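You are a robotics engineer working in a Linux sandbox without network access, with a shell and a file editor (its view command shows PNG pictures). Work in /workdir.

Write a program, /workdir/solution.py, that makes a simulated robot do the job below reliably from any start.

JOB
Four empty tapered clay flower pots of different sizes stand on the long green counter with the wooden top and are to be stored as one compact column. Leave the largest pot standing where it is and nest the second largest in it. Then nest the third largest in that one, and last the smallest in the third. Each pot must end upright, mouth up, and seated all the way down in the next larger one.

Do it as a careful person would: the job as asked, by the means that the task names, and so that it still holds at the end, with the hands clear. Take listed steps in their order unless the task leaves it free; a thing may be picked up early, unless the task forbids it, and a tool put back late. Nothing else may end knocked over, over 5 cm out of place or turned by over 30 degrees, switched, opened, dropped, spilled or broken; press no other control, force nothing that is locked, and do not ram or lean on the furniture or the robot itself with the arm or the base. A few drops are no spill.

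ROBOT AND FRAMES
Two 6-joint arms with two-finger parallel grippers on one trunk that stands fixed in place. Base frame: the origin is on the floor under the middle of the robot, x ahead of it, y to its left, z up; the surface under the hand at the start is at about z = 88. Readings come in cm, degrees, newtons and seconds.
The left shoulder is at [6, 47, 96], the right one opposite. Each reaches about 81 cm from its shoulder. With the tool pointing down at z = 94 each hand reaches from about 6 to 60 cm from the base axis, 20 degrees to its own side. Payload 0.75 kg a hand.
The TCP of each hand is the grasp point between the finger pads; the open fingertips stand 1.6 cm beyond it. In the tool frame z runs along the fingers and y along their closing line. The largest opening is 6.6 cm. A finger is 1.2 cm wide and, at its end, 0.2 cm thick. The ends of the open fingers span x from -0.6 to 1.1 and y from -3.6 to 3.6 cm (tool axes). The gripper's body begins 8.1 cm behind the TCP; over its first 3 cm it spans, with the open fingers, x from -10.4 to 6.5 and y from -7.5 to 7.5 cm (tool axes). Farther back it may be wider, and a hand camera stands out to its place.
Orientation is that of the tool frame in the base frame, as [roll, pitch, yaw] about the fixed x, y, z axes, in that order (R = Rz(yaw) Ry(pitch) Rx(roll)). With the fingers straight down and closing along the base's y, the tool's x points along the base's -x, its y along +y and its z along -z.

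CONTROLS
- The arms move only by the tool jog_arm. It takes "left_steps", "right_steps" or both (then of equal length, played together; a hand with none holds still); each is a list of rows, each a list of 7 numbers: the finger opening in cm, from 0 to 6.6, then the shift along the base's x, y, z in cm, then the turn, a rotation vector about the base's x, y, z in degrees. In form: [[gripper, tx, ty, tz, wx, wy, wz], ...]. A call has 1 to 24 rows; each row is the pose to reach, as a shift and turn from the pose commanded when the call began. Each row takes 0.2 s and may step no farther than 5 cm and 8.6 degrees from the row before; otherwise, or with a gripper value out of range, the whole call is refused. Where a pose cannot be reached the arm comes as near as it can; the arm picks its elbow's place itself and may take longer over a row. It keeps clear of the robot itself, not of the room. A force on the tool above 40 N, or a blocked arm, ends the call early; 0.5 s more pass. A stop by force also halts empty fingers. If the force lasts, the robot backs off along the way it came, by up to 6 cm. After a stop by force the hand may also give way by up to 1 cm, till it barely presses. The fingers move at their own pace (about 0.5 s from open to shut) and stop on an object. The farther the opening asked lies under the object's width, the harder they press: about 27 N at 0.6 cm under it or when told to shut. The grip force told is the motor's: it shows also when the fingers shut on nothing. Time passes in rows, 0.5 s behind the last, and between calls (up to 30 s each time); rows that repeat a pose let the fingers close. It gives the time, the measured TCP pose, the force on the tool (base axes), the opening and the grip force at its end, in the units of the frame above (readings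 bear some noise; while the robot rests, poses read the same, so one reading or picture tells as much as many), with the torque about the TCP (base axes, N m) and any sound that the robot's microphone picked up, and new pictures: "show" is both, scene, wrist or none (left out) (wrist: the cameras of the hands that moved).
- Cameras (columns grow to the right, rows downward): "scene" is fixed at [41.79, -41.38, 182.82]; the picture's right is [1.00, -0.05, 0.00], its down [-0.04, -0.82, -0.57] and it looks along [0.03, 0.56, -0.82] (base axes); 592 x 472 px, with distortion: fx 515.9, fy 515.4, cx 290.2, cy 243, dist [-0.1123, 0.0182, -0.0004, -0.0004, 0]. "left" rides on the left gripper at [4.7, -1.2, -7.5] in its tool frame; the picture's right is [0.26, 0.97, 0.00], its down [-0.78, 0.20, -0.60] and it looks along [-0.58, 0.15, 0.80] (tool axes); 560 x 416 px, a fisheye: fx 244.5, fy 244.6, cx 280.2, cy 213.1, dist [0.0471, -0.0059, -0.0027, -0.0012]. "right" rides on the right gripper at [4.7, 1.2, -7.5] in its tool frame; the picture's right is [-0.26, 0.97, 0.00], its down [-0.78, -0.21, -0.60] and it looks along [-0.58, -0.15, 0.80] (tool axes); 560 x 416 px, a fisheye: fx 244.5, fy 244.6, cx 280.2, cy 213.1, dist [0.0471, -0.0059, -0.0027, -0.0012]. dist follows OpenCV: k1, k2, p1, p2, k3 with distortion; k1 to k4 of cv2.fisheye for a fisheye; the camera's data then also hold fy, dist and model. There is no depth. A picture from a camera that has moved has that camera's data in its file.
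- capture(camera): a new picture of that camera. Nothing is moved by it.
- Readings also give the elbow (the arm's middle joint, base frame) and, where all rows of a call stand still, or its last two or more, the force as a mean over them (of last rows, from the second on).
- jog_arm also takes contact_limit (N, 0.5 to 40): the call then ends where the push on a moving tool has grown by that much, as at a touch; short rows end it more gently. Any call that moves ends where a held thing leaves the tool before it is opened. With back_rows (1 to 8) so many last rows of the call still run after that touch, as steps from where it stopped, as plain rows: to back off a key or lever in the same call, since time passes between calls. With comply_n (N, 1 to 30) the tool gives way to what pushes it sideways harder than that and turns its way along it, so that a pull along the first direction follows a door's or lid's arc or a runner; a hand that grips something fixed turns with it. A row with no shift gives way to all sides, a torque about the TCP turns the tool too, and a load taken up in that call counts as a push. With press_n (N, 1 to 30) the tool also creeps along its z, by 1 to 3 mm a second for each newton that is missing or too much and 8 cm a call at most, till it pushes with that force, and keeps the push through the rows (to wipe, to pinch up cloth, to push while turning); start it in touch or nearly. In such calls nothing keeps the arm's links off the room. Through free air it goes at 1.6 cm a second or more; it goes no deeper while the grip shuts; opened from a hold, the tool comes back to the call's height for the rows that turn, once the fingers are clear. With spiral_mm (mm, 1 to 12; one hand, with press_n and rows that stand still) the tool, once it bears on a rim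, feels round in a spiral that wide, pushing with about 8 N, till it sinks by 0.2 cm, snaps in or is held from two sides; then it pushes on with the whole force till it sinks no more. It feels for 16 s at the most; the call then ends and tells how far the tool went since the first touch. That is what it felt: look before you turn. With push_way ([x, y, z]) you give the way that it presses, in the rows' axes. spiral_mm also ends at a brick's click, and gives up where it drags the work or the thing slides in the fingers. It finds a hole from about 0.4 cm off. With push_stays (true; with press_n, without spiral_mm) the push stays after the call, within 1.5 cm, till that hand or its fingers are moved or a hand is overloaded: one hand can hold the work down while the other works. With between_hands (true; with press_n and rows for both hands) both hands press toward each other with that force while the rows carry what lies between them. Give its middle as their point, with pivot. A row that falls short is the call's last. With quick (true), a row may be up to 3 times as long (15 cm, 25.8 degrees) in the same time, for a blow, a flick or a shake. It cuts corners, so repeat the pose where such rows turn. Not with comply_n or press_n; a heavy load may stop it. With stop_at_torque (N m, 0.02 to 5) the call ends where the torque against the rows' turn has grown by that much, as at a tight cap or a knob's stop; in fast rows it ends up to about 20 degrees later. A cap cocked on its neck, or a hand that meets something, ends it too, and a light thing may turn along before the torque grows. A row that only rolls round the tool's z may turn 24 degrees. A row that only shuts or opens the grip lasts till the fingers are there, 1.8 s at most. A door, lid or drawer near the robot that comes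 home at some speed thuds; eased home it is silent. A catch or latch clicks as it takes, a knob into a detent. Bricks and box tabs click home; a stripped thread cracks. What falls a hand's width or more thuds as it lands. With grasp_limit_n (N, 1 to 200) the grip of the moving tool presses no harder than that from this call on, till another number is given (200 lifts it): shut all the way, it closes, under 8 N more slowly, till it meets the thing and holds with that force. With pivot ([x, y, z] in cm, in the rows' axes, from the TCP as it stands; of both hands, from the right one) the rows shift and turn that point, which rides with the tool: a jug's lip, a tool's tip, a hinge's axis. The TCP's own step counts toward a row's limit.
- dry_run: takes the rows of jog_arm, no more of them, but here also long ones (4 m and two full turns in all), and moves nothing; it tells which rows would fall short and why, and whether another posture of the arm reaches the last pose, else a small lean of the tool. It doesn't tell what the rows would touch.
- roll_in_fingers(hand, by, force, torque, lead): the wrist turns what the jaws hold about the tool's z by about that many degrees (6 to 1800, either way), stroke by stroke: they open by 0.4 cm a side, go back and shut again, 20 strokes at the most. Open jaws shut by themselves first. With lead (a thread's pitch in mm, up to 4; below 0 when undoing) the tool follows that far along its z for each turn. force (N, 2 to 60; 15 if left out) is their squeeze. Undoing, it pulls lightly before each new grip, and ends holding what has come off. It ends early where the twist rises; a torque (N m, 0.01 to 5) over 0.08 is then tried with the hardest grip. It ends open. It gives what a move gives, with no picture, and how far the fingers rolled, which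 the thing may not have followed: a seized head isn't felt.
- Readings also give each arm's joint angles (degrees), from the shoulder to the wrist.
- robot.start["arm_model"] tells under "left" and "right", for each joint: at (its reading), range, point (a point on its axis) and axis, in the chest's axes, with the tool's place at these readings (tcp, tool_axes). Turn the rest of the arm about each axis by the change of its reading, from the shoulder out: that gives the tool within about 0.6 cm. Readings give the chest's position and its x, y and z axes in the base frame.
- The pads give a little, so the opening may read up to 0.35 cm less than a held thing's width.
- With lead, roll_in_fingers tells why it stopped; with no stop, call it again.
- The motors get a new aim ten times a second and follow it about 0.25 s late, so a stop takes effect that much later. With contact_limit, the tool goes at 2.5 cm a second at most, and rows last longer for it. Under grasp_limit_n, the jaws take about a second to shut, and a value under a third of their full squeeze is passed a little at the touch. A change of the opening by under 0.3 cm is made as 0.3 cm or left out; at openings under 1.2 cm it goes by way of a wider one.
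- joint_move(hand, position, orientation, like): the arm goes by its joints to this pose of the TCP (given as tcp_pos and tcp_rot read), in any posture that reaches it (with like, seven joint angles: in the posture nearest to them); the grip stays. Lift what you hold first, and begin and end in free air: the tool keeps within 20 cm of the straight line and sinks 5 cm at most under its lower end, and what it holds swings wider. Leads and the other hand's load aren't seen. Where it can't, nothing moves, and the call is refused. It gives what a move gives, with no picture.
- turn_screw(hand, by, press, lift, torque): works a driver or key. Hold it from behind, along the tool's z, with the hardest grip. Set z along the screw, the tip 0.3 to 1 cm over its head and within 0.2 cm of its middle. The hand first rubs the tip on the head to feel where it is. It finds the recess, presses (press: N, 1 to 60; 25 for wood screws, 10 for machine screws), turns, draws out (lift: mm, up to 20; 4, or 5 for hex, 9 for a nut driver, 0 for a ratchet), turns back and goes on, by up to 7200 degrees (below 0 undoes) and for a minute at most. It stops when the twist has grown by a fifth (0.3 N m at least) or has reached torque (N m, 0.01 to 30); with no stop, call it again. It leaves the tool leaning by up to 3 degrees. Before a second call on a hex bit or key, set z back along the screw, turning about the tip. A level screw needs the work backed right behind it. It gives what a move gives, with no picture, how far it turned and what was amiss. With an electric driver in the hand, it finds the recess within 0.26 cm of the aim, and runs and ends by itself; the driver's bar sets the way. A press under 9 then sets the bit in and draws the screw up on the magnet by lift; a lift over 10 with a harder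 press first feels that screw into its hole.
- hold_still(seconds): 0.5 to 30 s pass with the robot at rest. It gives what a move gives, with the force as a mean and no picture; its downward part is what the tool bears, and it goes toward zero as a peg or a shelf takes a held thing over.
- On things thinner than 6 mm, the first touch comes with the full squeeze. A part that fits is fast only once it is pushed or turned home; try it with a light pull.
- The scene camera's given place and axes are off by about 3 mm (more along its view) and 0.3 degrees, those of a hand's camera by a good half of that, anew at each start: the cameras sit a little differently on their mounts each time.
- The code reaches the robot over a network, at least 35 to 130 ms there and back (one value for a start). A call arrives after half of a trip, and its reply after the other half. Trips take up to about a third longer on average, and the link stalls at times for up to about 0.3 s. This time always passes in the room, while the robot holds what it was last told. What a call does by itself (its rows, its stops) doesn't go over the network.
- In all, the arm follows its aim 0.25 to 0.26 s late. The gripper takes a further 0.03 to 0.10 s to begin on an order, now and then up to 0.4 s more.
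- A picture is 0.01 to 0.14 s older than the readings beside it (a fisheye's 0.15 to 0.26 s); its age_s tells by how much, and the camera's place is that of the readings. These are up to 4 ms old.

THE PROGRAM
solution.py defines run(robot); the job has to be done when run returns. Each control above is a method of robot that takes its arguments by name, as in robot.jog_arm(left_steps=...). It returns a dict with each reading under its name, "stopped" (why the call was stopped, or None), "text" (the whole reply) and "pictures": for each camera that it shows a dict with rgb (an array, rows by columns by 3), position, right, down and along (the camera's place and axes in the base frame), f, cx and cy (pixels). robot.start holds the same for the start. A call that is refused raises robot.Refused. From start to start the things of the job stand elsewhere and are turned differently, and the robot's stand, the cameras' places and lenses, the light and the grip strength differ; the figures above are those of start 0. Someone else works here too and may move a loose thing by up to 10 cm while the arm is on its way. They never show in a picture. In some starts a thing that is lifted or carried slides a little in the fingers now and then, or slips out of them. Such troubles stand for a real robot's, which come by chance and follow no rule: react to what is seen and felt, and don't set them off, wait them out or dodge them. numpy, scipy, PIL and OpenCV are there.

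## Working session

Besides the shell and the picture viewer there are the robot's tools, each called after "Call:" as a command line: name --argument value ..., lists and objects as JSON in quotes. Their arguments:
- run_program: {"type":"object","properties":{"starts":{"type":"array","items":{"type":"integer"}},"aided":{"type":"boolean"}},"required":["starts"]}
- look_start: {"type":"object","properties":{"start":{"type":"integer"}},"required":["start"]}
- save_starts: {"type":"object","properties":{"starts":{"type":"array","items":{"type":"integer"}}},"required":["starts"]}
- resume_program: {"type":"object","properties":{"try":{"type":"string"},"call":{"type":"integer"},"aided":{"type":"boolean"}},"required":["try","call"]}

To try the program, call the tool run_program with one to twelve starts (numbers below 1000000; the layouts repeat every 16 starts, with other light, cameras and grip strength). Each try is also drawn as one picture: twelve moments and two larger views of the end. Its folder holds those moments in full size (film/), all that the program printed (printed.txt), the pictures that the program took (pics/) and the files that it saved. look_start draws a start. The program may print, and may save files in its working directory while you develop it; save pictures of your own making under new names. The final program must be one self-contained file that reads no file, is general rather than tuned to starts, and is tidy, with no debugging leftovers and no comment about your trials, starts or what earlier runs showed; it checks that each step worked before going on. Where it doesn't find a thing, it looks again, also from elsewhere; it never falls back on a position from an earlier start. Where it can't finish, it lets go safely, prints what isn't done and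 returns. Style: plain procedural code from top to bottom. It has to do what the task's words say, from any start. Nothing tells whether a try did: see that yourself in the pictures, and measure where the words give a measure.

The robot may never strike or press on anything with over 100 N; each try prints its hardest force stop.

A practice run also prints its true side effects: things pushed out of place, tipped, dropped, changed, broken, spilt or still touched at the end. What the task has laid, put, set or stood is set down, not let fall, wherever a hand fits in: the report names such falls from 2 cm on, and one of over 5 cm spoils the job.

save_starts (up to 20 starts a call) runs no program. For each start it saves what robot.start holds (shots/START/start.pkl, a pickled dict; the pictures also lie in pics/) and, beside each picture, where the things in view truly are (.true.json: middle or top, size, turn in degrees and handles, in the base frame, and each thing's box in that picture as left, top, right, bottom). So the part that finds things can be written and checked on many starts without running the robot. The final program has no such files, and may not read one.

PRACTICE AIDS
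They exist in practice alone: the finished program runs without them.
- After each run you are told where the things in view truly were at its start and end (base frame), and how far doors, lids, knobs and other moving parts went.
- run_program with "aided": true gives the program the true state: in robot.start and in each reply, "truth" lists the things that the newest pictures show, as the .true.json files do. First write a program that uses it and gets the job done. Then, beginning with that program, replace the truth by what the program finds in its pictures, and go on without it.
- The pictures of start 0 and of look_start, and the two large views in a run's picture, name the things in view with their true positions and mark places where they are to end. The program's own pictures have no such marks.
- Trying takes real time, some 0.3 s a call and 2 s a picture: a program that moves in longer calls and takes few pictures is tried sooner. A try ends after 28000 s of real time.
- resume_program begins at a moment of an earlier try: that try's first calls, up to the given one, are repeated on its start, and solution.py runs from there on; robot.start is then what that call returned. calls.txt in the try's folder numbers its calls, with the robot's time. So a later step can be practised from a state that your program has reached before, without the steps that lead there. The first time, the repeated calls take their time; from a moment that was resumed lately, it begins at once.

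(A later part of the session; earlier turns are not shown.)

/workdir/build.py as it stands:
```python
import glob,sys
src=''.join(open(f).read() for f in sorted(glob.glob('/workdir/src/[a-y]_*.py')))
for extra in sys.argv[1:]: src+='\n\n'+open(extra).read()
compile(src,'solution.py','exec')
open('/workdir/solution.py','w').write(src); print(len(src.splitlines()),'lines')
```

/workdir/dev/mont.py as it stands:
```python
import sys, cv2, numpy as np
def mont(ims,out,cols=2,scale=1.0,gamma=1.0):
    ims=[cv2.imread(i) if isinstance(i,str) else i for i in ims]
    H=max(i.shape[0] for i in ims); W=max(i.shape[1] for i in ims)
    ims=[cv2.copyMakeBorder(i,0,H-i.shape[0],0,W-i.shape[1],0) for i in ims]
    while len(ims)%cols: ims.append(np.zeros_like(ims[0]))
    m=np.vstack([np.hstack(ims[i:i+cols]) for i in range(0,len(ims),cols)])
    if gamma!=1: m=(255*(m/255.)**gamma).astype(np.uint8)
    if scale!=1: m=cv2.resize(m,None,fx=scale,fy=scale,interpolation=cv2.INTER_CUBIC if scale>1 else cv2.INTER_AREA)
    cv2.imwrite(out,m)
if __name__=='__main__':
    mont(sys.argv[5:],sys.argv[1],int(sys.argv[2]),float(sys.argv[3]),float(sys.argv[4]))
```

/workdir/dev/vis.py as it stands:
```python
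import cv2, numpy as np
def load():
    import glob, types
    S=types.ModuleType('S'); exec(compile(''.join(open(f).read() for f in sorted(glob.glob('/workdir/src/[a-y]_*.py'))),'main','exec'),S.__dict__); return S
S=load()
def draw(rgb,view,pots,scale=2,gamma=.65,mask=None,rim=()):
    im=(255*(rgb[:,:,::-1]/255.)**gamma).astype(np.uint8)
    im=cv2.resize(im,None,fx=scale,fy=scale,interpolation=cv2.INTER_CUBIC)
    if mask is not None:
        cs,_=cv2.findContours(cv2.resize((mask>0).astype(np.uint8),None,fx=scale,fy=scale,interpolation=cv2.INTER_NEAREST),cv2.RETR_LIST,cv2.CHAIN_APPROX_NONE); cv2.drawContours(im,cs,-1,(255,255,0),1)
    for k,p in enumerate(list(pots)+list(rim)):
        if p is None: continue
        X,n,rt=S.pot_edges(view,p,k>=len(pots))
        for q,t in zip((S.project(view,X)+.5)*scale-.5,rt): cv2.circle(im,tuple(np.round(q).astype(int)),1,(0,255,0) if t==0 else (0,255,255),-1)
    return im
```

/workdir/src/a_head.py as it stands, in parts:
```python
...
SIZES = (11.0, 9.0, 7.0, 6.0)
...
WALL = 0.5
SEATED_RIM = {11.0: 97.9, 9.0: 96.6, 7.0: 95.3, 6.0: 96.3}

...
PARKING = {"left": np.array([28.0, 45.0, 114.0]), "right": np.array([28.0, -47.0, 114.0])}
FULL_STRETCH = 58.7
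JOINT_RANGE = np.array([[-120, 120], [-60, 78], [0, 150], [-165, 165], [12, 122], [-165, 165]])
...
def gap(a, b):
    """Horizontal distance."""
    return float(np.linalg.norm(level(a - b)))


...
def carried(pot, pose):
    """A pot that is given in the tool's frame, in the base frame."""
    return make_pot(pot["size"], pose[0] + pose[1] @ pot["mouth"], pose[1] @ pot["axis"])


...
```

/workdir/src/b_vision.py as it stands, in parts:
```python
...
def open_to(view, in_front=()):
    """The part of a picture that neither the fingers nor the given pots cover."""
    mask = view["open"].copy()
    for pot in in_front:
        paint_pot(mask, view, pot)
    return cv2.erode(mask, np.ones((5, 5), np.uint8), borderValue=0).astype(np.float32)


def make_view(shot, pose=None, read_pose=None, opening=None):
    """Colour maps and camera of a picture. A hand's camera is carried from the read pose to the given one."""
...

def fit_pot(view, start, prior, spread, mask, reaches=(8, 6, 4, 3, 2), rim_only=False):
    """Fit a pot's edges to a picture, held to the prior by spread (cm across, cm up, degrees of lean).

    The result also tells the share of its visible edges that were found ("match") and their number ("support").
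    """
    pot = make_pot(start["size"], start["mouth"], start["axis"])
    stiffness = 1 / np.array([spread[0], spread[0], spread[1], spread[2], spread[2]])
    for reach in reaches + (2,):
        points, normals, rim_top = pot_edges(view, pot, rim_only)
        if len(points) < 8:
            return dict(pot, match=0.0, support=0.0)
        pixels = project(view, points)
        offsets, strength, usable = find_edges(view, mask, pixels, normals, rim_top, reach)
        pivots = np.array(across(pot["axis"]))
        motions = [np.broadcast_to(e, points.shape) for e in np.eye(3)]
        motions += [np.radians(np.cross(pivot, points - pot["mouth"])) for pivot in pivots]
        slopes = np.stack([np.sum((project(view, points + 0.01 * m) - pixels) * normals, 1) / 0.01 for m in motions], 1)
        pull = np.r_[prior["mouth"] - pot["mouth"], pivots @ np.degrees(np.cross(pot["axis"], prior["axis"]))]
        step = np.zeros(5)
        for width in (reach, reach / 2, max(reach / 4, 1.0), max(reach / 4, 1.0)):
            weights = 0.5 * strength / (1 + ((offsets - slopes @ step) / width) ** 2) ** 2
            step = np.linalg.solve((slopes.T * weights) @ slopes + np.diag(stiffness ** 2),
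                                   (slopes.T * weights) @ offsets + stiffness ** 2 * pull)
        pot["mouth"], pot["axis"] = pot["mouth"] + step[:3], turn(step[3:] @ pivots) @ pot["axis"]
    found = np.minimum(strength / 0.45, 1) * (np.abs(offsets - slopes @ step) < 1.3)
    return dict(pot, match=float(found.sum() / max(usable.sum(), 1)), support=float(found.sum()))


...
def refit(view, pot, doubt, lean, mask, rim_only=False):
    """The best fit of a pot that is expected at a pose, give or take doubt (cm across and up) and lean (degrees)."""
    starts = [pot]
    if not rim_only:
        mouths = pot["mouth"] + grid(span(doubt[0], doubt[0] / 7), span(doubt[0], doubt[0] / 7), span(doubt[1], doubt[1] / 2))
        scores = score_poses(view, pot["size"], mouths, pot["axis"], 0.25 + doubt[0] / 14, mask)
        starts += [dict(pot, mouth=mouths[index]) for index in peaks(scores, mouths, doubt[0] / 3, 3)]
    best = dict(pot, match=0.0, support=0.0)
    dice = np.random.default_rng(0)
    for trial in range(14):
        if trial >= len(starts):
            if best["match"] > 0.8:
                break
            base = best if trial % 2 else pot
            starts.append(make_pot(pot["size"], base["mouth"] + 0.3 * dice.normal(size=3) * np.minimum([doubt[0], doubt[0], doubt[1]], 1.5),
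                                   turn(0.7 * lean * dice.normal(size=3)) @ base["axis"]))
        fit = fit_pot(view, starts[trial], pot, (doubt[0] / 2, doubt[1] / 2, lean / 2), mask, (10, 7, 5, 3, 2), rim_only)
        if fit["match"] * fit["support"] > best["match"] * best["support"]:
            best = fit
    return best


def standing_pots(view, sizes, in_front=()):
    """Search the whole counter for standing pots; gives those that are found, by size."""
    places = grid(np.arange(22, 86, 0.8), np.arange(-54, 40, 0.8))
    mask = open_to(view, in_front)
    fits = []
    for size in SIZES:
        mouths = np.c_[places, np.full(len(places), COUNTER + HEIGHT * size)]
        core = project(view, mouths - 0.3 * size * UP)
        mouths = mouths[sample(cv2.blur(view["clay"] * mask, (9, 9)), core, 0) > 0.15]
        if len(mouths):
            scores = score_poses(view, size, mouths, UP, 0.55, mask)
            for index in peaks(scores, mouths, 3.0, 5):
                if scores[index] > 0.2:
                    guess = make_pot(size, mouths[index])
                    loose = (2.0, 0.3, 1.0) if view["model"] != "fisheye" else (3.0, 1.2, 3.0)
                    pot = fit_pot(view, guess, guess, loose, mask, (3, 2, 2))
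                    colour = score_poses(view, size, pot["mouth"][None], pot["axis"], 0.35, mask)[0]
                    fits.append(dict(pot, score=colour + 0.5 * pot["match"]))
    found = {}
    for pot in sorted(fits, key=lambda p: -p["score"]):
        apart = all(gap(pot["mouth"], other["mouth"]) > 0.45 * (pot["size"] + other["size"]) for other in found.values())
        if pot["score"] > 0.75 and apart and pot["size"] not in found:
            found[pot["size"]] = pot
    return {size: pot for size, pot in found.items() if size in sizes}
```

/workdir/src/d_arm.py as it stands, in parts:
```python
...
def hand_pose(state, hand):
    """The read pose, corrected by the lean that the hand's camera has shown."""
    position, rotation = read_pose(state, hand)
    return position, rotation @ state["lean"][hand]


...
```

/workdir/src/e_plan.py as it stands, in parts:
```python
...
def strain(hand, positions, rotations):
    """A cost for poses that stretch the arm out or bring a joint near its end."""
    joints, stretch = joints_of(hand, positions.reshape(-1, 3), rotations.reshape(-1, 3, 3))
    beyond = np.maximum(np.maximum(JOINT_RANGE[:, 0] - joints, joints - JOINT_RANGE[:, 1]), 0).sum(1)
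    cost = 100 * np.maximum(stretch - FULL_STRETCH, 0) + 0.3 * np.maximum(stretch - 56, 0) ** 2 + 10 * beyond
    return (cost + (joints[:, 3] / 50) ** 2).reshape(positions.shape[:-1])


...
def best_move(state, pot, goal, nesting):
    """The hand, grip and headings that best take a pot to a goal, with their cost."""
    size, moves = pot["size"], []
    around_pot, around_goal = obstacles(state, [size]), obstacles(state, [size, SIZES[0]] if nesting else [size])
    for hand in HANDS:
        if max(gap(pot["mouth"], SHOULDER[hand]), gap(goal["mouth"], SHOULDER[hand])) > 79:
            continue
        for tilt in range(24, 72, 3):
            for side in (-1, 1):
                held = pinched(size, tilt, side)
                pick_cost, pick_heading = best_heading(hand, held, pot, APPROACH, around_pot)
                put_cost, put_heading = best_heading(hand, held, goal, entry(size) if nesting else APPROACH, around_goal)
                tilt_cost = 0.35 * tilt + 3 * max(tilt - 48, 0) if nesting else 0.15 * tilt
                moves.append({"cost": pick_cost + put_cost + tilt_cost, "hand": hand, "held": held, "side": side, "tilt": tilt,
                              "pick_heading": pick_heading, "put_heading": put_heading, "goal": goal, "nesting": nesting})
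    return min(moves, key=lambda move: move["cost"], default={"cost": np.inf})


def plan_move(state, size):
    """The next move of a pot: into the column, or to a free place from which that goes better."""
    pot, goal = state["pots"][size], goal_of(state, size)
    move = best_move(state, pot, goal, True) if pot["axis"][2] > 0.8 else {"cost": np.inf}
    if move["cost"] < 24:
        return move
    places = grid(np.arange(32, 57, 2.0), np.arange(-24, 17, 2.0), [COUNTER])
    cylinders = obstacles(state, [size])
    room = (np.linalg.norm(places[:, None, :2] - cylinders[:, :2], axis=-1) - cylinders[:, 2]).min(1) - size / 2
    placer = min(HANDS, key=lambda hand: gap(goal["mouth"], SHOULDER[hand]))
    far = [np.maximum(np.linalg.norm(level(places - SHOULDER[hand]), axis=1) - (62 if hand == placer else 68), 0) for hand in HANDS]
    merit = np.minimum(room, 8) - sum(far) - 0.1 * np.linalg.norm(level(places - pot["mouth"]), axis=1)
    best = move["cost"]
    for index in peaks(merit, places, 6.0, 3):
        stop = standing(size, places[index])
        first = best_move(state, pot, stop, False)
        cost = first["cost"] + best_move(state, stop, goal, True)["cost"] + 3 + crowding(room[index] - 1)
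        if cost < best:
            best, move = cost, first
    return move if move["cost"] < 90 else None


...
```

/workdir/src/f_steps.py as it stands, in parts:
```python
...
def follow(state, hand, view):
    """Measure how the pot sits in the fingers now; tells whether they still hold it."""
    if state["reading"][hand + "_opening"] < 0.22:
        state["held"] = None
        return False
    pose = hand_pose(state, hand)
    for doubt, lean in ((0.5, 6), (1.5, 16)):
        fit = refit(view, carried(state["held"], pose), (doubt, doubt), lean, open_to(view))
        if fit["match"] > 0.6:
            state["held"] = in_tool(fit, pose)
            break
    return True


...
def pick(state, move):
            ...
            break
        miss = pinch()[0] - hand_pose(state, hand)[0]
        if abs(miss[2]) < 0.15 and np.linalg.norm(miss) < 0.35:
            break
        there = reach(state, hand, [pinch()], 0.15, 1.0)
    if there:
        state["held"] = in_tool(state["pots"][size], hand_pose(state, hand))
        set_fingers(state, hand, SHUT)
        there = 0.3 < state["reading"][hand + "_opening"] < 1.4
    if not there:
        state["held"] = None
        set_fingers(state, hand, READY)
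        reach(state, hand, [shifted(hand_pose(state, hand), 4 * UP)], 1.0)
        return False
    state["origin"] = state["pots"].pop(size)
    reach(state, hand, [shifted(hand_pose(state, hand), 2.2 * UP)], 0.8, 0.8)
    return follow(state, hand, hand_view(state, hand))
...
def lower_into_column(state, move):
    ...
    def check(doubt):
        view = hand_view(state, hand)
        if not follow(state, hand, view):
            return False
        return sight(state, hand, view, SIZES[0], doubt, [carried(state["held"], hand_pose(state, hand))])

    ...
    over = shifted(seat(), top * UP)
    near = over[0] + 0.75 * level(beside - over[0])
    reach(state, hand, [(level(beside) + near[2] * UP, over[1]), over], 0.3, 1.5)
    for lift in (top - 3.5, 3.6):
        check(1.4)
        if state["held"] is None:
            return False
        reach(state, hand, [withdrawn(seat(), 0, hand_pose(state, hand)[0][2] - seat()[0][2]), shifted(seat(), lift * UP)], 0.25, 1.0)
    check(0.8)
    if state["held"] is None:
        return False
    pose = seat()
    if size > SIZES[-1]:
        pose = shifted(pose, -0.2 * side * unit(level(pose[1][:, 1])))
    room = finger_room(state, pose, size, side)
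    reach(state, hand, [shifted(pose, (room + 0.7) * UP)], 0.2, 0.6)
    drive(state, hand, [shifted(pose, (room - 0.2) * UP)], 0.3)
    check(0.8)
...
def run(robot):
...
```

```bash
cd /workdir; cut -c1-230 runs/008_start8/trace.txt | head -48; echo; cut -c1-200 runs/008_start0/trace.txt | sed 's/ 7:\[.*//' | head -60
```

```text
#1 view 0 scene_view<search<run   11:[46.6 -5.0 92.9]t0 9:[32.8 4.8 92.0]t0 7:[50.2 -28.8 91.1]t0 6:[36.1 -31.2 90.7]t0
#1 standing_pots: 6:[36.2 -30.8]1.37 9:[33.0 5.1]1.25 11:[46.7 -4.6]1.22 7:[50.2 -28.4]1.22
#5 view 4 hand_view<look_from<survey_fixtures tcp [45.8 -25.1 116.3] open 6.59  11:[46.6 -5.0 92.9]t0 9:[32.8 4.8 92.0]t0 7:[50.2 -28.8 91.1]t0 6:[36.1 -31.2 90.7]t0
#5 find_mill: [69.7 -29.1 -1.4 -1.8 -1.4] 0.57
#5 find_glass: [70.2 -29.6] 0.73
#5 plan_move: 9.0 right t24 s1 c10 nest True goal [46.7 -4.6 96.6]
#8 view 7 hand_view<pick<nest tcp [26.2 0.3 101.2] open 2.99  11:[46.6 -5.0 92.9]t0 9:[32.8 4.8 92.0]t0 7:[50.2 -28.8 91.1]t0 6:[36.1 -31.2 90.7]t0
     fit 9 sight<pick<nest at [33.51 4.63 95.66] d [0.52 -0.51 -0.44] ax [-1.4 2.2] m 0.79 n 55 0.2s
#11 view 11 hand_view<pick<nest tcp [29.6 6.4 99.4] open 2.99  11:[46.6 -5.0 92.9]t0 9:[32.8 4.8 92.0]t0 7:[50.2 -28.8 91.1]t0 6:[36.1 -31.2 90.7]t0
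     fit 9 sight<pick<nest at [33.34 4.63 95.84] d [-0.10 -0.11 0.18] ax [-0.7 0.2] m 0.77 n 80 0.2s
#13 view 14 hand_view<pick<nest tcp [29.3 6.3 96.5] open 2.99  11:[46.6 -5.0 92.9]t0 9:[32.8 4.8 92.0]t0 7:[50.2 -28.8 91.1]t0 6:[36.1 -31.2 90.7]t0
     fit 9 sight<pick<nest at [33.21 4.72 95.91] d [-0.10 0.08 0.11] ax [-0.3 0.5] m 0.86 n 83 0.1s
#14 set_fingers: 0.0 -> 0.4 lean [-1.9 -1.0 0.8]
#16 view 18 hand_view<pick<nest tcp [29.3 6.4 98.5] open 0.4  11:[46.6 -5.0 92.9]t0 9:[32.7 5.2 94.0]t1 7:[50.2 -28.8 91.1]t0 6:[36.1 -31.2 90.7]t0
     fit 9 follow<pick<nest at [33.13 5.14 97.81] d [-0.04 0.34 -0.05] ax [0.7 0.2] m 0.63 n 44 0.2s
#16 pick: True
#19 view 22 hand_view<check<lower_into_column tcp [53.2 -15.5 98.9] open 0.4  11:[46.6 -5.0 92.9]t0 9:[57.3 -16.1 94.9]t3 7:[50.2 -28.8 91.1]t0 6:[36.1 -31.2 90.7]t0
     fit 9 follow<check<lower_into_column at [57.20 -16.18 98.13] d [-0.00 0.02 0.02] ax [0.8 -0.8] m 0.84 n 59 0.1s
     fit 11 sight<check<lower_into_column at [46.43 -4.74 97.22] d [-0.25 -0.11 -0.68] ax [0.7 2.1] m 0.82 n 41 0.1s
#22 view 27 hand_view<check<lower_into_column tcp [42.4 -4.0 108.0] open 0.4  11:[46.6 -5.0 92.9]t0 9:[46.1 -4.5 103.8]t1 7:[50.2 -28.8 91.1]t0 6:[36.1 -31.2 90.7]t0
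     fit 9 follow<check<lower_into_column at [46.28 -4.77 107.29] d [-0.13 -0.01 -0.01] ax [1.4 1.0] m 0.73 n 51 0.2s
     fit 11 sight<check<lower_into_column at [47.09 -5.22 96.77] d [0.65 -0.51 -0.57] ax [-0.3 0.2] m 0.81 n 59 0.1s
#25 view 32 hand_view<check<lower_into_column tcp [43.0 -4.6 104.5] open 0.4  11:[46.6 -5.0 92.9]t0 9:[47.0 -4.9 100.5]t2 7:[50.2 -28.8 91.1]t0 6:[36.1 -31.2 90.7]t0
     fit 9 follow<check<lower_into_column at [46.89 -5.23 103.79] d [-0.05 -0.09 -0.13] ax [0.4 4.5] m 0.69 n 51 0.2s
     fit 11 sight<check<lower_into_column at [46.88 -5.07 96.92] d [-0.17 0.13 0.17] ax [0.7 0.5] m 0.87 n 61 0.1s
#28 view 37 hand_view<check<lower_into_column tcp [43.1 -4.3 101.0] open 0.4  11:[46.6 -4.9 92.9]t0 9:[47.2 -4.6 97.0]t6 7:[50.2 -28.8 91.1]t0 6:[36.1 -31.2 90.7]t0
     fit 9 follow<check<lower_into_column at [47.05 -4.95 100.41] d [0.08 0.06 0.15] ax [-1.0 -4.3] m 0.78 n 55 0.2s
     fit 11 sight<check<lower_into_column at [46.83 -4.83 97.07] d [-0.11 0.21 0.12] ax [0.4 -0.1] m 0.81 n 58 0.1s
#28 finger_room: 1.35
#32 view 43 hand_view<check<lower_into_column tcp [43.1 -4.2 98.6] open 0.4  11:[46.9 -4.9 93.0]t0 9:[47.1 -4.7 94.5]t2 7:[50.2 -28.8 91.1]t0 6:[36.1 -31.2 90.7]t0
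     fit 9 follow<check<lower_into_column at [47.05 -4.86 98.00] d [0.02 -0.08 -0.03] ax [-0.5 1.5] m 0.54 n 38 0.2s
     fit 9 follow<check<lower_into_column at [45.77 -6.01 98.37] d [-1.26 -1.22 0.34] ax [-0.8 -0.4] m 0.83 n 62 0.1s
     fit 11 sight<check<lower_into_column at [46.92 -4.99 97.08] d [0.07 -0.17 -0.00] ax [-0.4 0.1] m 0.27 n 6 0.2s
#33 set_fingers: 1.3 -> 1.3 lean [-1.6 -2.4 0.6]
#35 lower_into_column: True
#36 view 50 hand_view<is_seated<nest tcp [41.7 -8.8 107.8] open 1.3  11:[46.8 -4.9 92.9]t0 9:[46.9 -4.9 93.6]t0 7:[50.2 -28.8 91.1]t0 6:[36.1 -31.2 90.7]t0
     fit 11 is_seated<nest<run at [47.34 -4.81 96.60] d [0.49 0.02 -0.48] ax [0.6 0.7] m 0.86 n 86 0.1s
     fit 9 is_seated<nest<run at [47.34 -4.83 96.45] d [0.01 -0.00 1.16] ax [-0.9 -0.9] m 0.95 n 86 0.0s
#36 is_seated: False
#37 view 53 scene_view<search<nest   11:[46.8 -4.9 92.9]t0 9:[46.9 -4.9 93.6]t0 7:[50.2 -28.8 91.1]t0 6:[36.1 -31.2 90.7]t0
#37 standing_pots: none
#41 view 57 scene_view<search<nest   9:[46.9 -4.9 93.6]t0 7:[50.2 -28.8 91.1]t0 6:[36.1 -31.2 90.7]t0
#41 standing_pots: none
#45 view 61 hand_view<look_from<search tcp [29.8 -25.2 118.4] open 6.59  11:[46.8 -4.9 92.9]t0 9:[46.9 -4.9 93.6]t0 7:[50.2 -28.8 91.1]t0 6:[36.1 -31.2 90.7]t0
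#45 standing_pots: none
#50 view 66 hand_view<look_from<search tcp [29.6 15.2 118.5] open 6.59  11:[46.8 -4.9 92.9]t0 9:[46.9 -4.9 93.6]t0 7:[50.2 -28.8 91.1]t0 6:[36.1 -31.2 90.7]t0
#50 standing_pots: none
#55 view 71 hand_view<look_from<search tcp [42.0 -27.9 114.5] open 6.59  11:[46.8 -4.9 92.9]t0 9:[46.9 -4.9 93.6]t0 7:[50.2 -28.8 91.1]t0 6:[36.1 -31.2 90.7]t0

#1 view 0 scene_view<search<run   11:[58.9 3.8 92.9]t0 9:[38.8 6.1 92.0]t0
#1 standing_pots: 11:[59.3 4.2]1.12
#4 view 3 hand_view<look_from<survey_fixtures tcp [45.8 -25.0 115.9] open 6.6  11:[58.9 3.8 92.9]t0 9:[38.8 6.1 92.0]t0
#4 find_mill: [75.9 -15.2 -1.8 -0.1 -0.6] 0.52
#4 find_glass: [78.9 -20.2] 0.78
#4 plan_move: 9.0 left t48 s1 c18 nest True goal [59.3 4.2 96.6]
#9 view 8 hand_view<pick<nest tcp [37.0 14.8 101.6] open 2.99  11:[58.9 3.8 92.9]t0 9:[38.8 6.1 92.0]t0
     fit 9 sight<pick<nest at [39.53 5.79 95.47] d [0.53 -0.76 -0.63] ax [2.5 -1.6] m 0.83 n 74 0.1s
#12 view 12 hand_view<pick<nest tcp [42.5 8.7 99.4] open 2.99  11:[58.9 3.8 92.9]t0 9:[38.8 6.1 92.0]t0
     fit 9 sight<pick<nest at [39.51 5.80 95.59] d [-0.22 0.13 -0.15] ax [-0.4 -0.6] m 0.72 n 63 0.2s
#14 view 15 hand_view<pick<nest tcp [42.2 9.1 96.1] open 2.99  11:[58.9 3.8 92.9]t0 9:[38.8 6.1 92.0]t0
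     fit 9 sight<pick<nest at [39.48 5.94 95.77] d [-0.01 0.16 0.15] ax [0.7 0.1] m 0.78 n 56 0.2s
#15 set_fingers: 0.0 -> 0.75 lean [-0.2 -2.5 0.3]
#17 view 19 hand_view<pick<nest tcp [42.0 9.2 97.8] open 0.73  11:[58.9 3.8 92.9]t0 9:[39.2 6.1 93.8]t3
     fit 9 follow<pick<nest at [39.81 6.13 97.68] d [0.49 0.06 0.25] ax [0.1 3.1] m 0.78 n 46 0.2s
#17 pick: True
#19 view 22 hand_view<check<lower_into_column tcp [47.0 -0.7 103.3] open 0.68  11:[58.9 3.8 92.9]t0 9:[45.1 -4.4 99.1]t1
     fit 9 follow<check<lower_into_column at [45.93 -4.35 102.78] d [0.08 -0.06 -0.21] ax [-0.1 -1.6] m 0.68 n 41 0.2s
     fit 11 sight<check<lower_into_column at [59.92 4.26 97.76] d [0.61 0.03 -0.14] ax [-0.8 0.5] m 0.82 n 70 0.1s
#21 STOP stopped in row 3 (left hand): the force on the tool passed its limit at 40 N (the readings are from after the stop); the commanded pose is now the measured one | clock: 38.0 left_tcp_pos: [61
#21 reach: failed miss [0.3 -0.1 -0.8] lower_into_column<nest<run
#22 view 27 hand_view<check<lower_into_column tcp [61.2 7.9 106.9] open 0.66  11:[58.9 3.8 92.9]t0 9:[59.7 4.2 102.6]t3
     fit 9 follow<check<lower_into_column at [60.19 4.19 106.30] d [0.05 0.00 -0.19] ax [-1.1 -1.5] m 0.72 n 44 0.2s
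     fit 11 sight<check<lower_into_column at [59.76 3.74 97.37] d [-0.11 -0.55 -0.30] ax [-0.1 -0.3] m 0.90 n 27 0.1s
#23 STOP stopped in row 4 (left hand): the force on the tool passed its limit at 40 N (the readings are from after the stop); the commanded pose is now the measured one | clock: 39.7 left_tcp_pos: [60
#23 reach: failed miss [-0.0 0.0 0.2] lower_into_column<nest<run
#24 view 31 hand_view<check<lower_into_column tcp [60.7 7.5 104.5] open 0.66  11:[58.9 3.8 92.9]t0 9:[59.1 3.7 100.5]t1
     fit 9 follow<check<lower_into_column at [59.73 3.68 104.07] d [0.01 -0.10 0.14] ax [1.3 -1.4] m 0.72 n 40 0.2s
     fit 11 sight<check<lower_into_column at [59.72 3.81 97.67] d [-0.03 0.08 0.29] ax [0.1 -0.2] m 0.96 n 42 0.1s
#25 STOP stopped in row 3 (left hand): the force on the tool passed its limit at 40 N (the readings are from after the stop); the commanded pose is now the measured one | clock: 41.2 left_tcp_pos: [60
#25 reach: failed miss [0.1 -0.2 2.6] lower_into_column<nest<run
#26 view 35 hand_view<check<lower_into_column tcp [60.7 7.5 103.2] open 0.44  11:[59.1 3.6 92.9]t0 9:[59.9 3.3 98.9]t7
     fit 9 follow<check<lower_into_column at [60.05 3.58 102.73] d [0.28 -0.07 -0.07] ax [-8.1 1.1] m 0.74 n 50 0.2s
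     fit 11 sight<check<lower_into_column at [59.86 3.67 97.54] d [0.13 -0.12 -0.13] ax [0.1 -0.6] m 0.99 n 49 0.1s
#26 finger_room: 1.77
#29 view 40 hand_view<check<lower_into_column tcp [60.4 7.3 98.6] open 0.42  11:[59.1 3.3 93.0]t1 9:[59.2 3.1 94.4]t2
     fit 9 follow<check<lower_into_column at [59.71 3.48 98.15] d [-0.11 0.09 -0.02] ax [0.9 0.9] m 0.47 n 32 0.1s
     fit 9 follow<check<lower_into_column at [58.39 4.67 98.37] d [-1.43 1.28 0.20] ax [-0.8 1.3] m 0.89 n 56 0.1s
     fit 11 sight<check<lower_into_column at [59.69 3.61 97.52] d [-0.17 -0.04 -0.03] ax [0.3 0.1] m 0.36 n 2 0.1s
#30 set_fingers: 1.3 -> 1.3 lean [0.0 -2.1 0.1]
#31 STOP None | clock: 51.4 left_tcp_pos: [59.98, 7.4, 102.56] left_tcp_rot: [-177.5, 33.9, 158.2] left_contact_force: [-6.5, 3.4, 1.1] left_ft_torque: [-0.27, -0.31, -0.02] left_opening: 1.32 left_gr
#31 reach: failed miss [-0.3 0.2 -0.6] let_go<lower_into_column<nest
#33 lower_into_column: True
#34 view 48 hand_view<is_seated<nest tcp [55.8 9.5 107.7] open 1.32  11:[59.0 3.4 92.9]t0 9:[59.0 3.3 93.6]t0
     fit 11 is_seated<nest<run at [60.08 3.37 97.03] d [0.22 -0.27 -0.53] ax [0.7 -0.0] m 0.93 n 96 0.0s
     fit 9 is_seated<nest<run at [60.01 3.31 96.84] d [-0.06 -0.06 1.11] ax [-1.1 1.2] m 0.89 n 84 0.0s
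#34 is_seated: False
#35 view 51 scene_view<search<nest   11:[59.0 3.4 92.9]t0 9:[59.0 3.3 93.6]t0
#35 standing_pots: none
#38 view 54 scene_view<search<nest   9:[59.0 3.3 93.6]t0
#38 standing_pots: none
#42 view 58 hand_view<look_from<search tcp [29.9 -25.3 118.5] open 6.6  9:[59.0 3.3 93.6]t0
#42 standing_pots: 9:[60.0 1.7]0.92
#42 plan_move: none
#42 nest: False
```

```bash
cd /workdir/dev; cat > lg.py <<'E'
import pickle,cv2,numpy as np,sys
from vis import S,draw
from mont import mont
def load(run):
    L=pickle.load(open(f'/workdir/runs/{run}/log.pkl','rb')); return L
def view(L,i):
    e=L[i]; shot=dict(e[2]); shot['rgb']=cv2.imdecode(shot['rgb'],1); v=S.make_view(shot,*e[3]); v['rgb']=shot['rgb']; v['truth']=e[4]; v['args']=e[3]; v['where']=e[5]; return v
def fits(L,i): return [e for e in L if e[0]=='fit' and e[1]==i]
def mask(v,e): return np.unpackbits(e[5])[:v['open'].size].reshape(v['open'].shape).astype(np.float32)
def show(v,F,label,scale=1.2):
    im=draw(v['rgb'],v,[f for f,r in F if not r],scale,rim=[f for f,r in F if r],mask=v['open'] if v['args'] else None)
    if v['args']: im=im[:int(340*scale),int(50*scale):int(510*scale)]
    im=im.copy(); cv2.putText(im,label,(5,18),0,.55,(255,255,255),2); return im
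if __name__=='__main__':
    o=[]; sc=1.2; cols=3
    for a in sys.argv[1:]:
        if a.startswith('x'): sc=float(a[1:])
        elif a.startswith('c'): cols=int(a[1:])
        elif '_' in a: L=load(a); run=a
        else:
            v=view(L,int(a)); F=fits(L,int(a))
            o.append(show(v,[(e[7],e[6]) for e in F],f"{run[4:]} {a} "+' '.join(f"{e[7]['size']:.0f}:{e[7]['match']:.2f}" for e in F),sc))
    mont(o,'/workdir/tmp/a.png',cols)
E
python lg.py 008_start8 7 11 14 18 22 27 32 37 43
```

```text
(no output)
```

View /workdir/tmp/a.png

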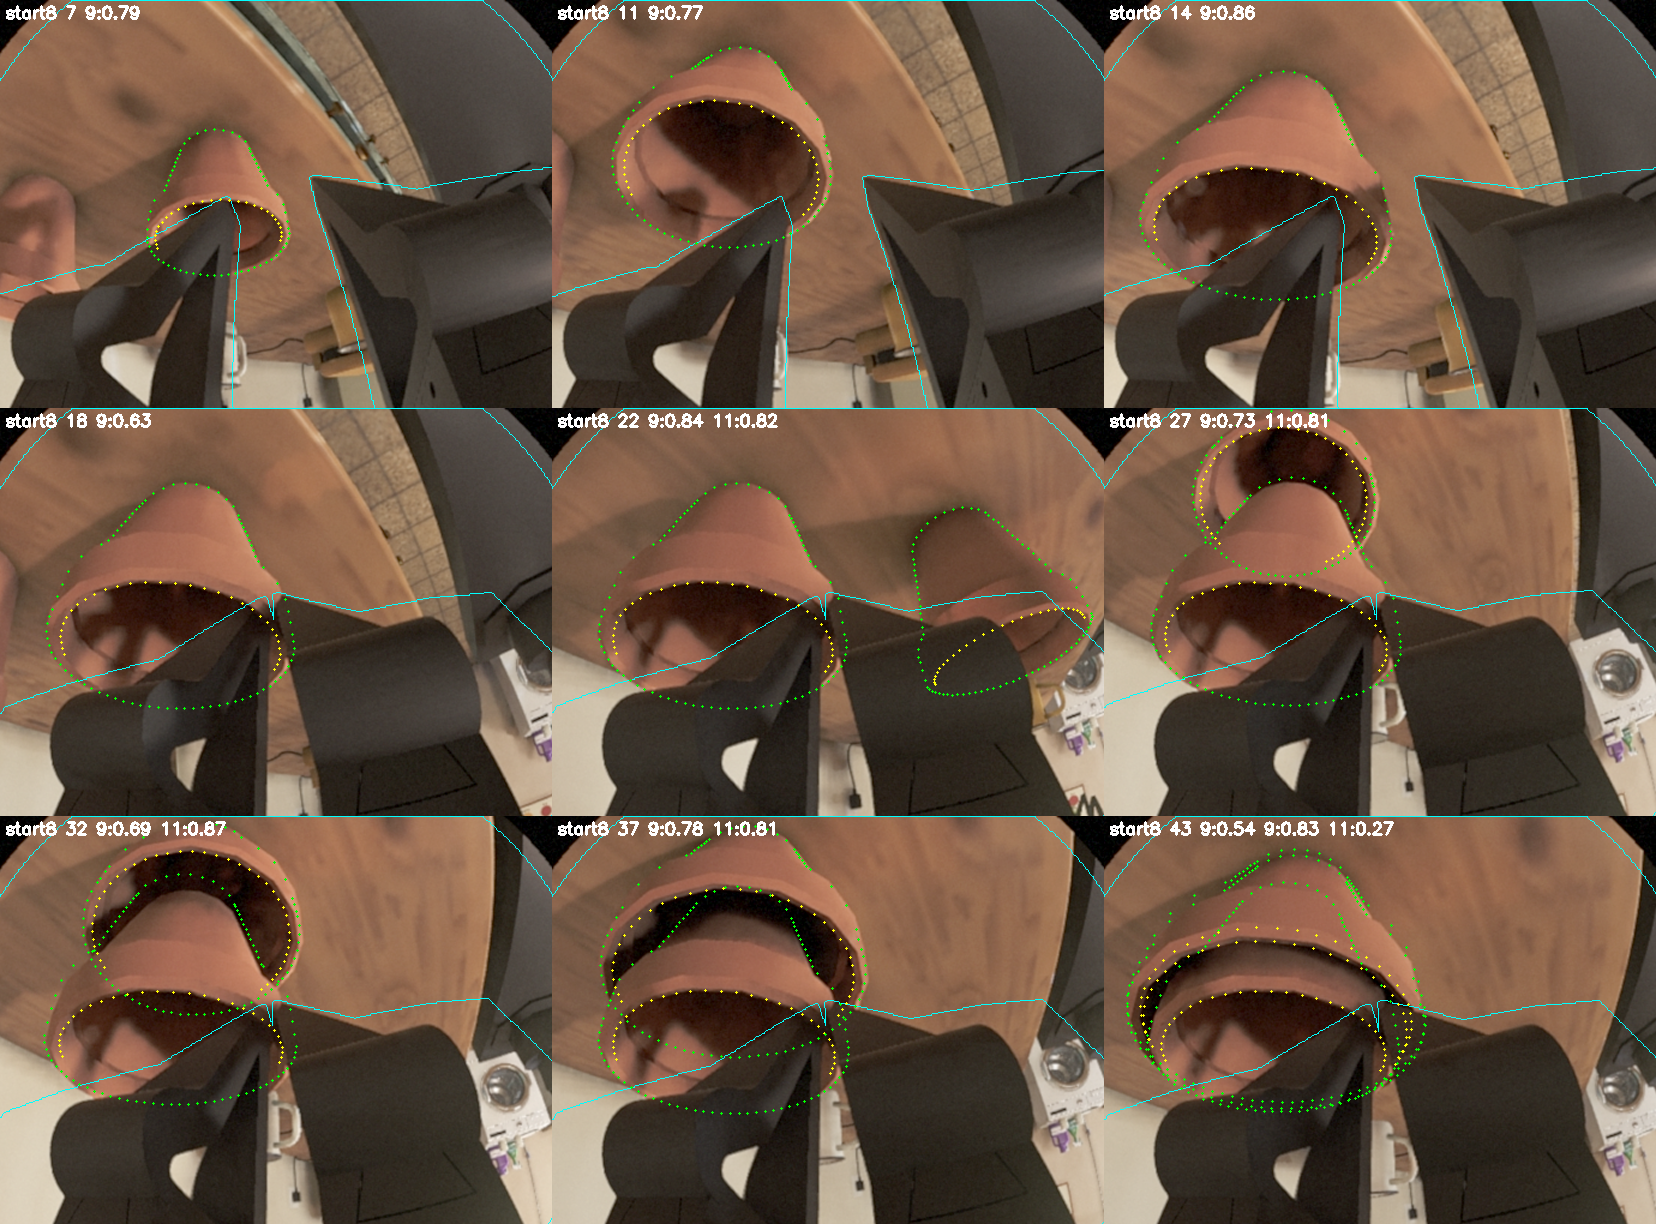

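```bash
cd /workdir; python - <<'E'
def sub(p,*pairs):
    s=open(p).read()
    for a,b in pairs:
        assert a in s,a
        s=s.replace(a,b)
    open(p,'w').write(s)
open('/workdir/dev/ed.py','w').write('''def sub(p,*pairs):
    p='/workdir/'+p; s=open(p).read()
    for a,b in pairs:
        assert s.count(a)>=1,a
        s=s.replace(a,b)
    open(p,'w').write(s)
''')
sub('src/a_head.py',("9.0: 96.6, 7.0: 95.3, 6.0: 96.3","9.0: 97.65, 7.0: 96.8, 6.0: 97.8"),("FULL_STRETCH = 58.7","FULL_STRETCH = 57.0"))
sub('src/e_plan.py',("0.3 * np.maximum(stretch - 56, 0) ** 2","0.3 * np.maximum(stretch - 54.5, 0) ** 2"),("3 * max(tilt - 48, 0)","3 * max(tilt - 54, 0)"),('move["cost"] < 24','move["cost"] < 26'))
sub('src/b_vision.py',("(np.abs(offsets - slopes @ step) < 1.3)","(np.abs(offsets - slopes @ step) < tolerance)"),
("        pivots = np.array(across","        tolerance = 1.0 + 0.006 * pot[\"size\"] * view[\"f\"] / np.linalg.norm(points - view[\"eye\"], axis=1)\n        pivots = np.array(across"),
("for width in (reach, reach / 2, max(reach / 4, 1.0), max(reach / 4, 1.0)):","for width in (reach, reach / 2, reach / 4, reach / 4):"),
("((offsets - slopes @ step) / width) ** 2","((offsets - slopes @ step) / np.maximum(width, tolerance)) ** 2"),
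("for reach in reaches + (2,):","for reach in reaches:"),("reaches=(8, 6, 4, 3, 2), ","reaches, "),("(3, 2, 2))","(3, 2, 2, 2))"),("(10, 7, 5, 3, 2)","(10, 7, 5, 4, 4, 4)"))
sub('src/f_steps.py',("    check(0.8)\n    let_go","    let_go"),
('''    pose = hand_pose(state, hand)
    for doubt, lean in ((0.5, 6), (1.5, 16)):
        fit = refit(view, carried(state["held"], pose), (doubt, doubt), lean, open_to(view))
''','''    pose, mask = hand_pose(state, hand), open_to(view)
    expected = carried(state["held"], pose)
    if gap(expected["mouth"], state["pots"][SIZES[0]]["mouth"]) < 4:
        if fit_pot(view, expected, expected, (0.01, 0.01, 0.1), mask, (4,), True)["match"] > 0.6:
            return True
    for doubt, lean in ((0.5, 6), (1.5, 16)):
        fit = refit(view, expected, (doubt, doubt), lean, mask)
'''),("0.3 < state","0.22 < state"))
E
python build.py dev/x_debug.py
cat > dev/tr.sh <<'E'
#!/bin/bash
# short trace
for r in "$@"; do echo "== $r"; grep -v ' view ' /workdir/runs/$r/trace.txt | grep -E "STOP|failed|False|none|plan_move|is_seated|Error|finger_room" | cut -c1-170; done
E
chmod +x dev/tr.sh
```

```text
998 lines
```

Call:
run_program --starts '[8,0,3,13]' --aided true

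```text
start 8: the program ran to its end; ended at 395 s after 233 calls; force stops 0; side effects: clay pot was pushed out of place; picture: runs/009_start8/film.png
truly, at the start (base frame, cm): clay pot middle [32.8, 4.8, 92.0], turned -7.0 degrees; clay pot top [46.6, -5.0, 88.5], turned 82.0 degrees; clay pot middle [50.2, -28.8, 91.1], turned 179.0 degrees; clay pot top [32.8, 4.8, 88.5], turned -7.0 degrees; clay pot middle [36.1, -31.2, 90.7], turned -96.0 degrees; clay pot top [50.2, -28.8, 88.5], turned 179.0 degrees; batter jug middle [36.9, 39.8, 93.0], turned 30.0 degrees; waffle iron lid middle [47.8, 67.0, 98.0], turned to -0.0 degrees (shut 0.0, open 105.0); waffle iron middle [49.5, 67.0, 92.7], turned -90.0 degrees; coffee mill crank middle [65.6, -33.8, 109.5], turned to 0.0 degrees (shut 0.0, open 360.0); clay pot middle [46.6, -5.0, 92.9], turned 82.0 degrees; cream jug middle [62.6, 32.6, 94.0], turned 10.0 degrees
truly, at the end (base frame, cm): clay pot middle [56.3, -9.2, 92.9], turned -48.0 degrees; clay pot middle [50.0, -4.6, 91.2], turned 177.0 degrees; clay pot middle [36.1, -31.2, 90.7], turned -96.0 degrees; clay pot top [50.0, -4.6, 88.5], turned 177.0 degrees; batter jug middle [36.9, 39.8, 93.0], turned 30.0 degrees; waffle iron lid middle [47.8, 67.0, 98.0], turned to -0.0 degrees (shut 0.0, open 105.0); kettle lid middle [55.1, -68.5, 109.5], turned to -0.0 degrees (shut 0.0, open 82.0); waffle iron middle [49.5, 67.0, 92.7], turned -90.0 degrees; kettle switch middle [45.4, -73.7, 91.8], turned to 0.0 degrees (shut 0.0, open 14.0); coffee mill crank middle [65.6, -33.8, 109.5], turned to 0.0 degrees (shut 0.0, open 360.0); kettle middle [55.0, -71.3, 99.4], turned -90.0 degrees; slice of bread middle [32.4, -78.0,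 88.7]; cream jug middle [62.6, 32.6, 94.0], turned 10.0 degrees; kettle base middle [55.0, -68.2, 89.1], turned -90.0 degrees
truly, parts that move: waffle iron lid turns from 0 (shut) to 105 (open) degrees: -0 at the start, -0 to -0 on the way, -0 at the end; coffee mill crank turns from 0 (shut) to 360 (open) degrees: 0 at the start, 0 to 0 on the way, 0 at the end; Bougies drawer slides from 0 (shut) to 409 (open) mm: 0 at the start, 0 to 0 on the way, 0 at the end; kettle lid turns from 0 (shut) to 82 (open) degrees: -0 at the start, -0 to -0 on the way, -0 at the end; Bouchons drawer slides from 0 (shut) to 409 (open) mm: 0 at the start, 0 to 0 on the way, 0 at the end; Serviettes drawer slides from 0 (shut) to 409 (open) mm: 0 at the start, 0 to 0 on the way, 0 at the end; Moules drawer slides from 0 (shut) to 409 (open) mm: 0 at the start, 0 to 0 on the way, 0 at the end; kettle switch turns from 0 (shut) to 14 (open) degrees: 0 at the start, 0 to 0 on the way, 0 at the end
Not done: the pots of 7 cm, 6 cm are not nested.

start 0: the program ran to its end; ended at 216 s after 115 calls; force stops 1, the hardest at 40 N; side effects: none; picture: runs/009_start0/film.png
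truly, at the start (base frame, cm): clay pot middle [38.8, 6.1, 92.0], turned 137.0 degrees; clay pot top [58.9, 3.8, 88.5], turned 113.0 degrees; clay pot middle [67.5, -15.3, 91.1], turned -100.0 degrees; clay pot top [38.8, 6.1, 88.5], turned 137.0 degrees; clay pot middle [43.6, -11.6, 90.7], turned -49.0 degrees; clay pot top [67.5, -15.3, 88.5], turned -100.0 degrees; batter jug middle [41.9, 54.8, 93.0], turned 30.0 degrees; coffee mill crank middle [70.5, -18.8, 109.5], turned to 0.0 degrees (shut 0.0, open 360.0); clay pot middle [58.9, 3.8, 92.9], turned 113.0 degrees
truly, at the end (base frame, cm): clay pot middle [59.0, 3.9, 93.5], turned 61.0 degrees; clay pot middle [59.2, 3.9, 94.1], turned -136.0 degrees; clay pot middle [43.6, -11.6, 90.7], turned -49.0 degrees; clay pot top [59.2, 3.9, 91.5], turned -136.0 degrees; batter jug middle [41.9, 54.8, 93.0], turned 30.0 degrees; slice of bread middle [37.4, -63.0, 88.7]; kettle lid middle [60.1, -53.5, 109.5], turned to -0.0 degrees (shut 0.0, open 82.0); kettle switch middle [50.3, -58.7, 91.8], turned to 0.0 degrees (shut 0.0, open 14.0); kettle middle [60.0, -56.3, 99.4], turned -90.0 degrees; kettle base middle [60.0, -53.2, 89.1], turned -90.0 degrees; slice of bread middle [37.4, -78.0, 88.7]
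truly, parts that move: coffee mill crank turns from 0 (shut) to 360 (open) degrees: 0 at the start, 0 to 0 on the way, 0 at the end; Bougies drawer slides from 0 (shut) to 409 (open) mm: 0 at the start, 0 to 0 on the way, 0 at the end; kettle lid turns from 0 (shut) to 82 (open) degrees: -0 at the start, -0 to -0 on the way, -0 at the end; kettle switch turns from 0 (shut) to 14 (open) degrees: 0 at the start, 0 to 0 on the way, 0 at the end
Not done: the pots of 7 cm, 6 cm are not nested.

start 3: the program ran to its end; ended at 178 s after 100 calls; force stops 0; side effects: none; picture: runs/009_start3/film.png
truly, at the start (base frame, cm): clay pot middle [33.1, 22.0, 92.0], turned 67.0 degrees; clay pot middle [58.7, -25.7, 91.1], turned -40.0 degrees; clay pot top [33.1, 22.0, 88.5], turned 67.0 degrees; clay pot middle [32.8, -5.9, 90.7], turned -20.0 degrees; clay pot top [58.7, -25.7, 88.5], turned -40.0 degrees; clay pot middle [48.1, -1.5, 92.9], turned -179.0 degrees; coffee mill crank middle [65.6, -23.8, 109.5], turned to 0.0 degrees (shut 0.0, open 360.0)
truly, at the end (base frame, cm): clay pot middle [47.8, -1.6, 92.9], turned 45.0 degrees; clay pot top [47.8, -1.6, 88.5], turned -180.0 degrees; clay pot middle [47.8, -1.6, 92.5], turned -45.0 degrees; clay pot top [47.8, -1.6, 89.4], turned 45.0 degrees; clay pot middle [32.8, -5.9, 90.7], turned -20.0 degrees; clay pot top [47.8, -1.6, 89.9], turned -45.0 degrees; batter jug middle [36.9, 49.8, 93.0], turned 30.0 degrees; kettle lid middle [55.1, -58.5, 109.5], turned to -0.0 degrees (shut 0.0, open 82.0); kettle switch middle [45.4, -63.7, 91.8], turned to 0.0 degrees (shut 0.0, open 14.0); slice of bread middle [32.4, -68.0, 88.7]; kettle middle [55.0, -61.3, 99.4], turned -90.0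 degrees; kettle base middle [55.0, -58.2, 89.1], turned -90.0 degrees; waffle iron lid middle [47.8, 77.0, 98.0], turned to -0.0 degrees (shut 0.0, open 105.0); cream jug middle [62.6, 42.6, 94.0], turned 10.0 degrees; slice of bread middle [32.4, -83.0, 88.7]; waffle iron middle [49.5, 77.0, 92.7], turned -90.0 degrees
truly, parts that move: coffee mill crank turns from 0 (shut) to 360 (open) degrees: 0 at the start, 0 to 0 on the way, 0 at the end; waffle iron lid turns from 0 (shut) to 105 (open) degrees: -0 at the start, -0 to -0 on the way, -0 at the end; kettle lid turns from 0 (shut) to 82 (open) degrees: -0 at the start, -0 to -0 on the way, -0 at the end; Bougies drawer slides from 0 (shut) to 409 (open) mm: 0 at the start, 0 to 0 on the way, 0 at the end; Bouchons drawer slides from 0 (shut) to 409 (open) mm: 0 at the start, 0 to 0 on the way, 0 at the end; Serviettes drawer slides from 0 (shut) to 409 (open) mm: 0 at the start, 0 to 0 on the way, 0 at the end; kettle switch turns from 0 (shut) to 14 (open) degrees: 0 at the start, 0 to 0 on the way, 0 at the end
Not done: the pots of 7 cm, 6 cm are not nested.

start 13: the program ran to its end; ended at 319 s after 196 calls; force stops 0; side effects: none; picture: runs/009_start13/film.png
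truly, at the start (base frame, cm): clay pot middle [29.4, 4.8, 92.0], turned 1.0 degrees; clay pot middle [56.4, -30.0, 91.1], turned 97.0 degrees; clay pot top [29.4, 4.8, 88.5], turned 1.0 degrees; clay pot middle [39.9, -38.2, 90.7], turned -70.0 degrees; clay pot top [56.4, -30.0, 88.5], turned 97.0 degrees; waffle iron lid middle [47.8, 57.0, 98.0], turned to -0.0 degrees (shut 0.0, open 105.0); batter jug middle [36.9, 29.8, 93.0], turned 30.0 degrees; clay pot middle [48.3, -14.5, 92.9], turned 15.0 degrees; waffle iron middle [49.5, 57.0, 92.7], turned -90.0 degrees; coffee mill crank middle [65.5, -43.8, 109.5], turned to 0.0 degrees (shut 0.0, open 360.0)
truly, at the end (base frame, cm): clay pot middle [48.6, -14.5, 93.5], turned -26.0 degrees; clay pot top [48.6, -14.4, 88.5], turned 12.0 degrees; clay pot middle [48.6, -14.4, 93.2], turned 109.0 degrees; clay pot middle [39.2, -38.8, 90.7], turned -58.0 degrees; waffle iron lid middle [47.8, 57.0, 98.0], turned to -0.0 degrees (shut 0.0, open 105.0); batter jug middle [36.9, 29.8, 93.0], turned 30.0 degrees; waffle iron switch middle [38.3, 63.0, 91.2], turned to 0.0 degrees (shut 0.0, open 48.0); waffle iron middle [49.5, 57.0, 92.7], turned -90.0 degrees
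truly, parts that move: waffle iron lid turns from 0 (shut) to 105 (open) degrees: -0 at the start, -0 to -0 on the way, -0 at the end; coffee mill crank turns from 0 (shut) to 360 (open) degrees: 0 at the start, 0 to 0 on the way, 0 at the end; Bougies drawer slides from 0 (shut) to 409 (open) mm: 0 at the start, 0 to 0 on the way, 0 at the end; Bouchons drawer slides from 0 (shut) to 409 (open) mm: 0 at the start, 0 to 0 on the way, 0 at the end; Serviettes drawer slides from 0 (shut) to 409 (open) mm: 0 at the start, 0 to 0 on the way, 0 at the end; waffle iron switch turns from 0 (shut) to 48 (open) degrees: 0 at the start, 0 to 0 on the way, 0 at the end; kettle lid turns from 0 (shut) to 82 (open) degrees: -0 at the start, -0 to -0 on the way, -0 at the end; kettle switch turns from 0 (shut) to 14 (open) degrees: 0 at the start, 0 to 0 on the way, 0 at the end
Not done: the pots of 6 cm are not nested.
```

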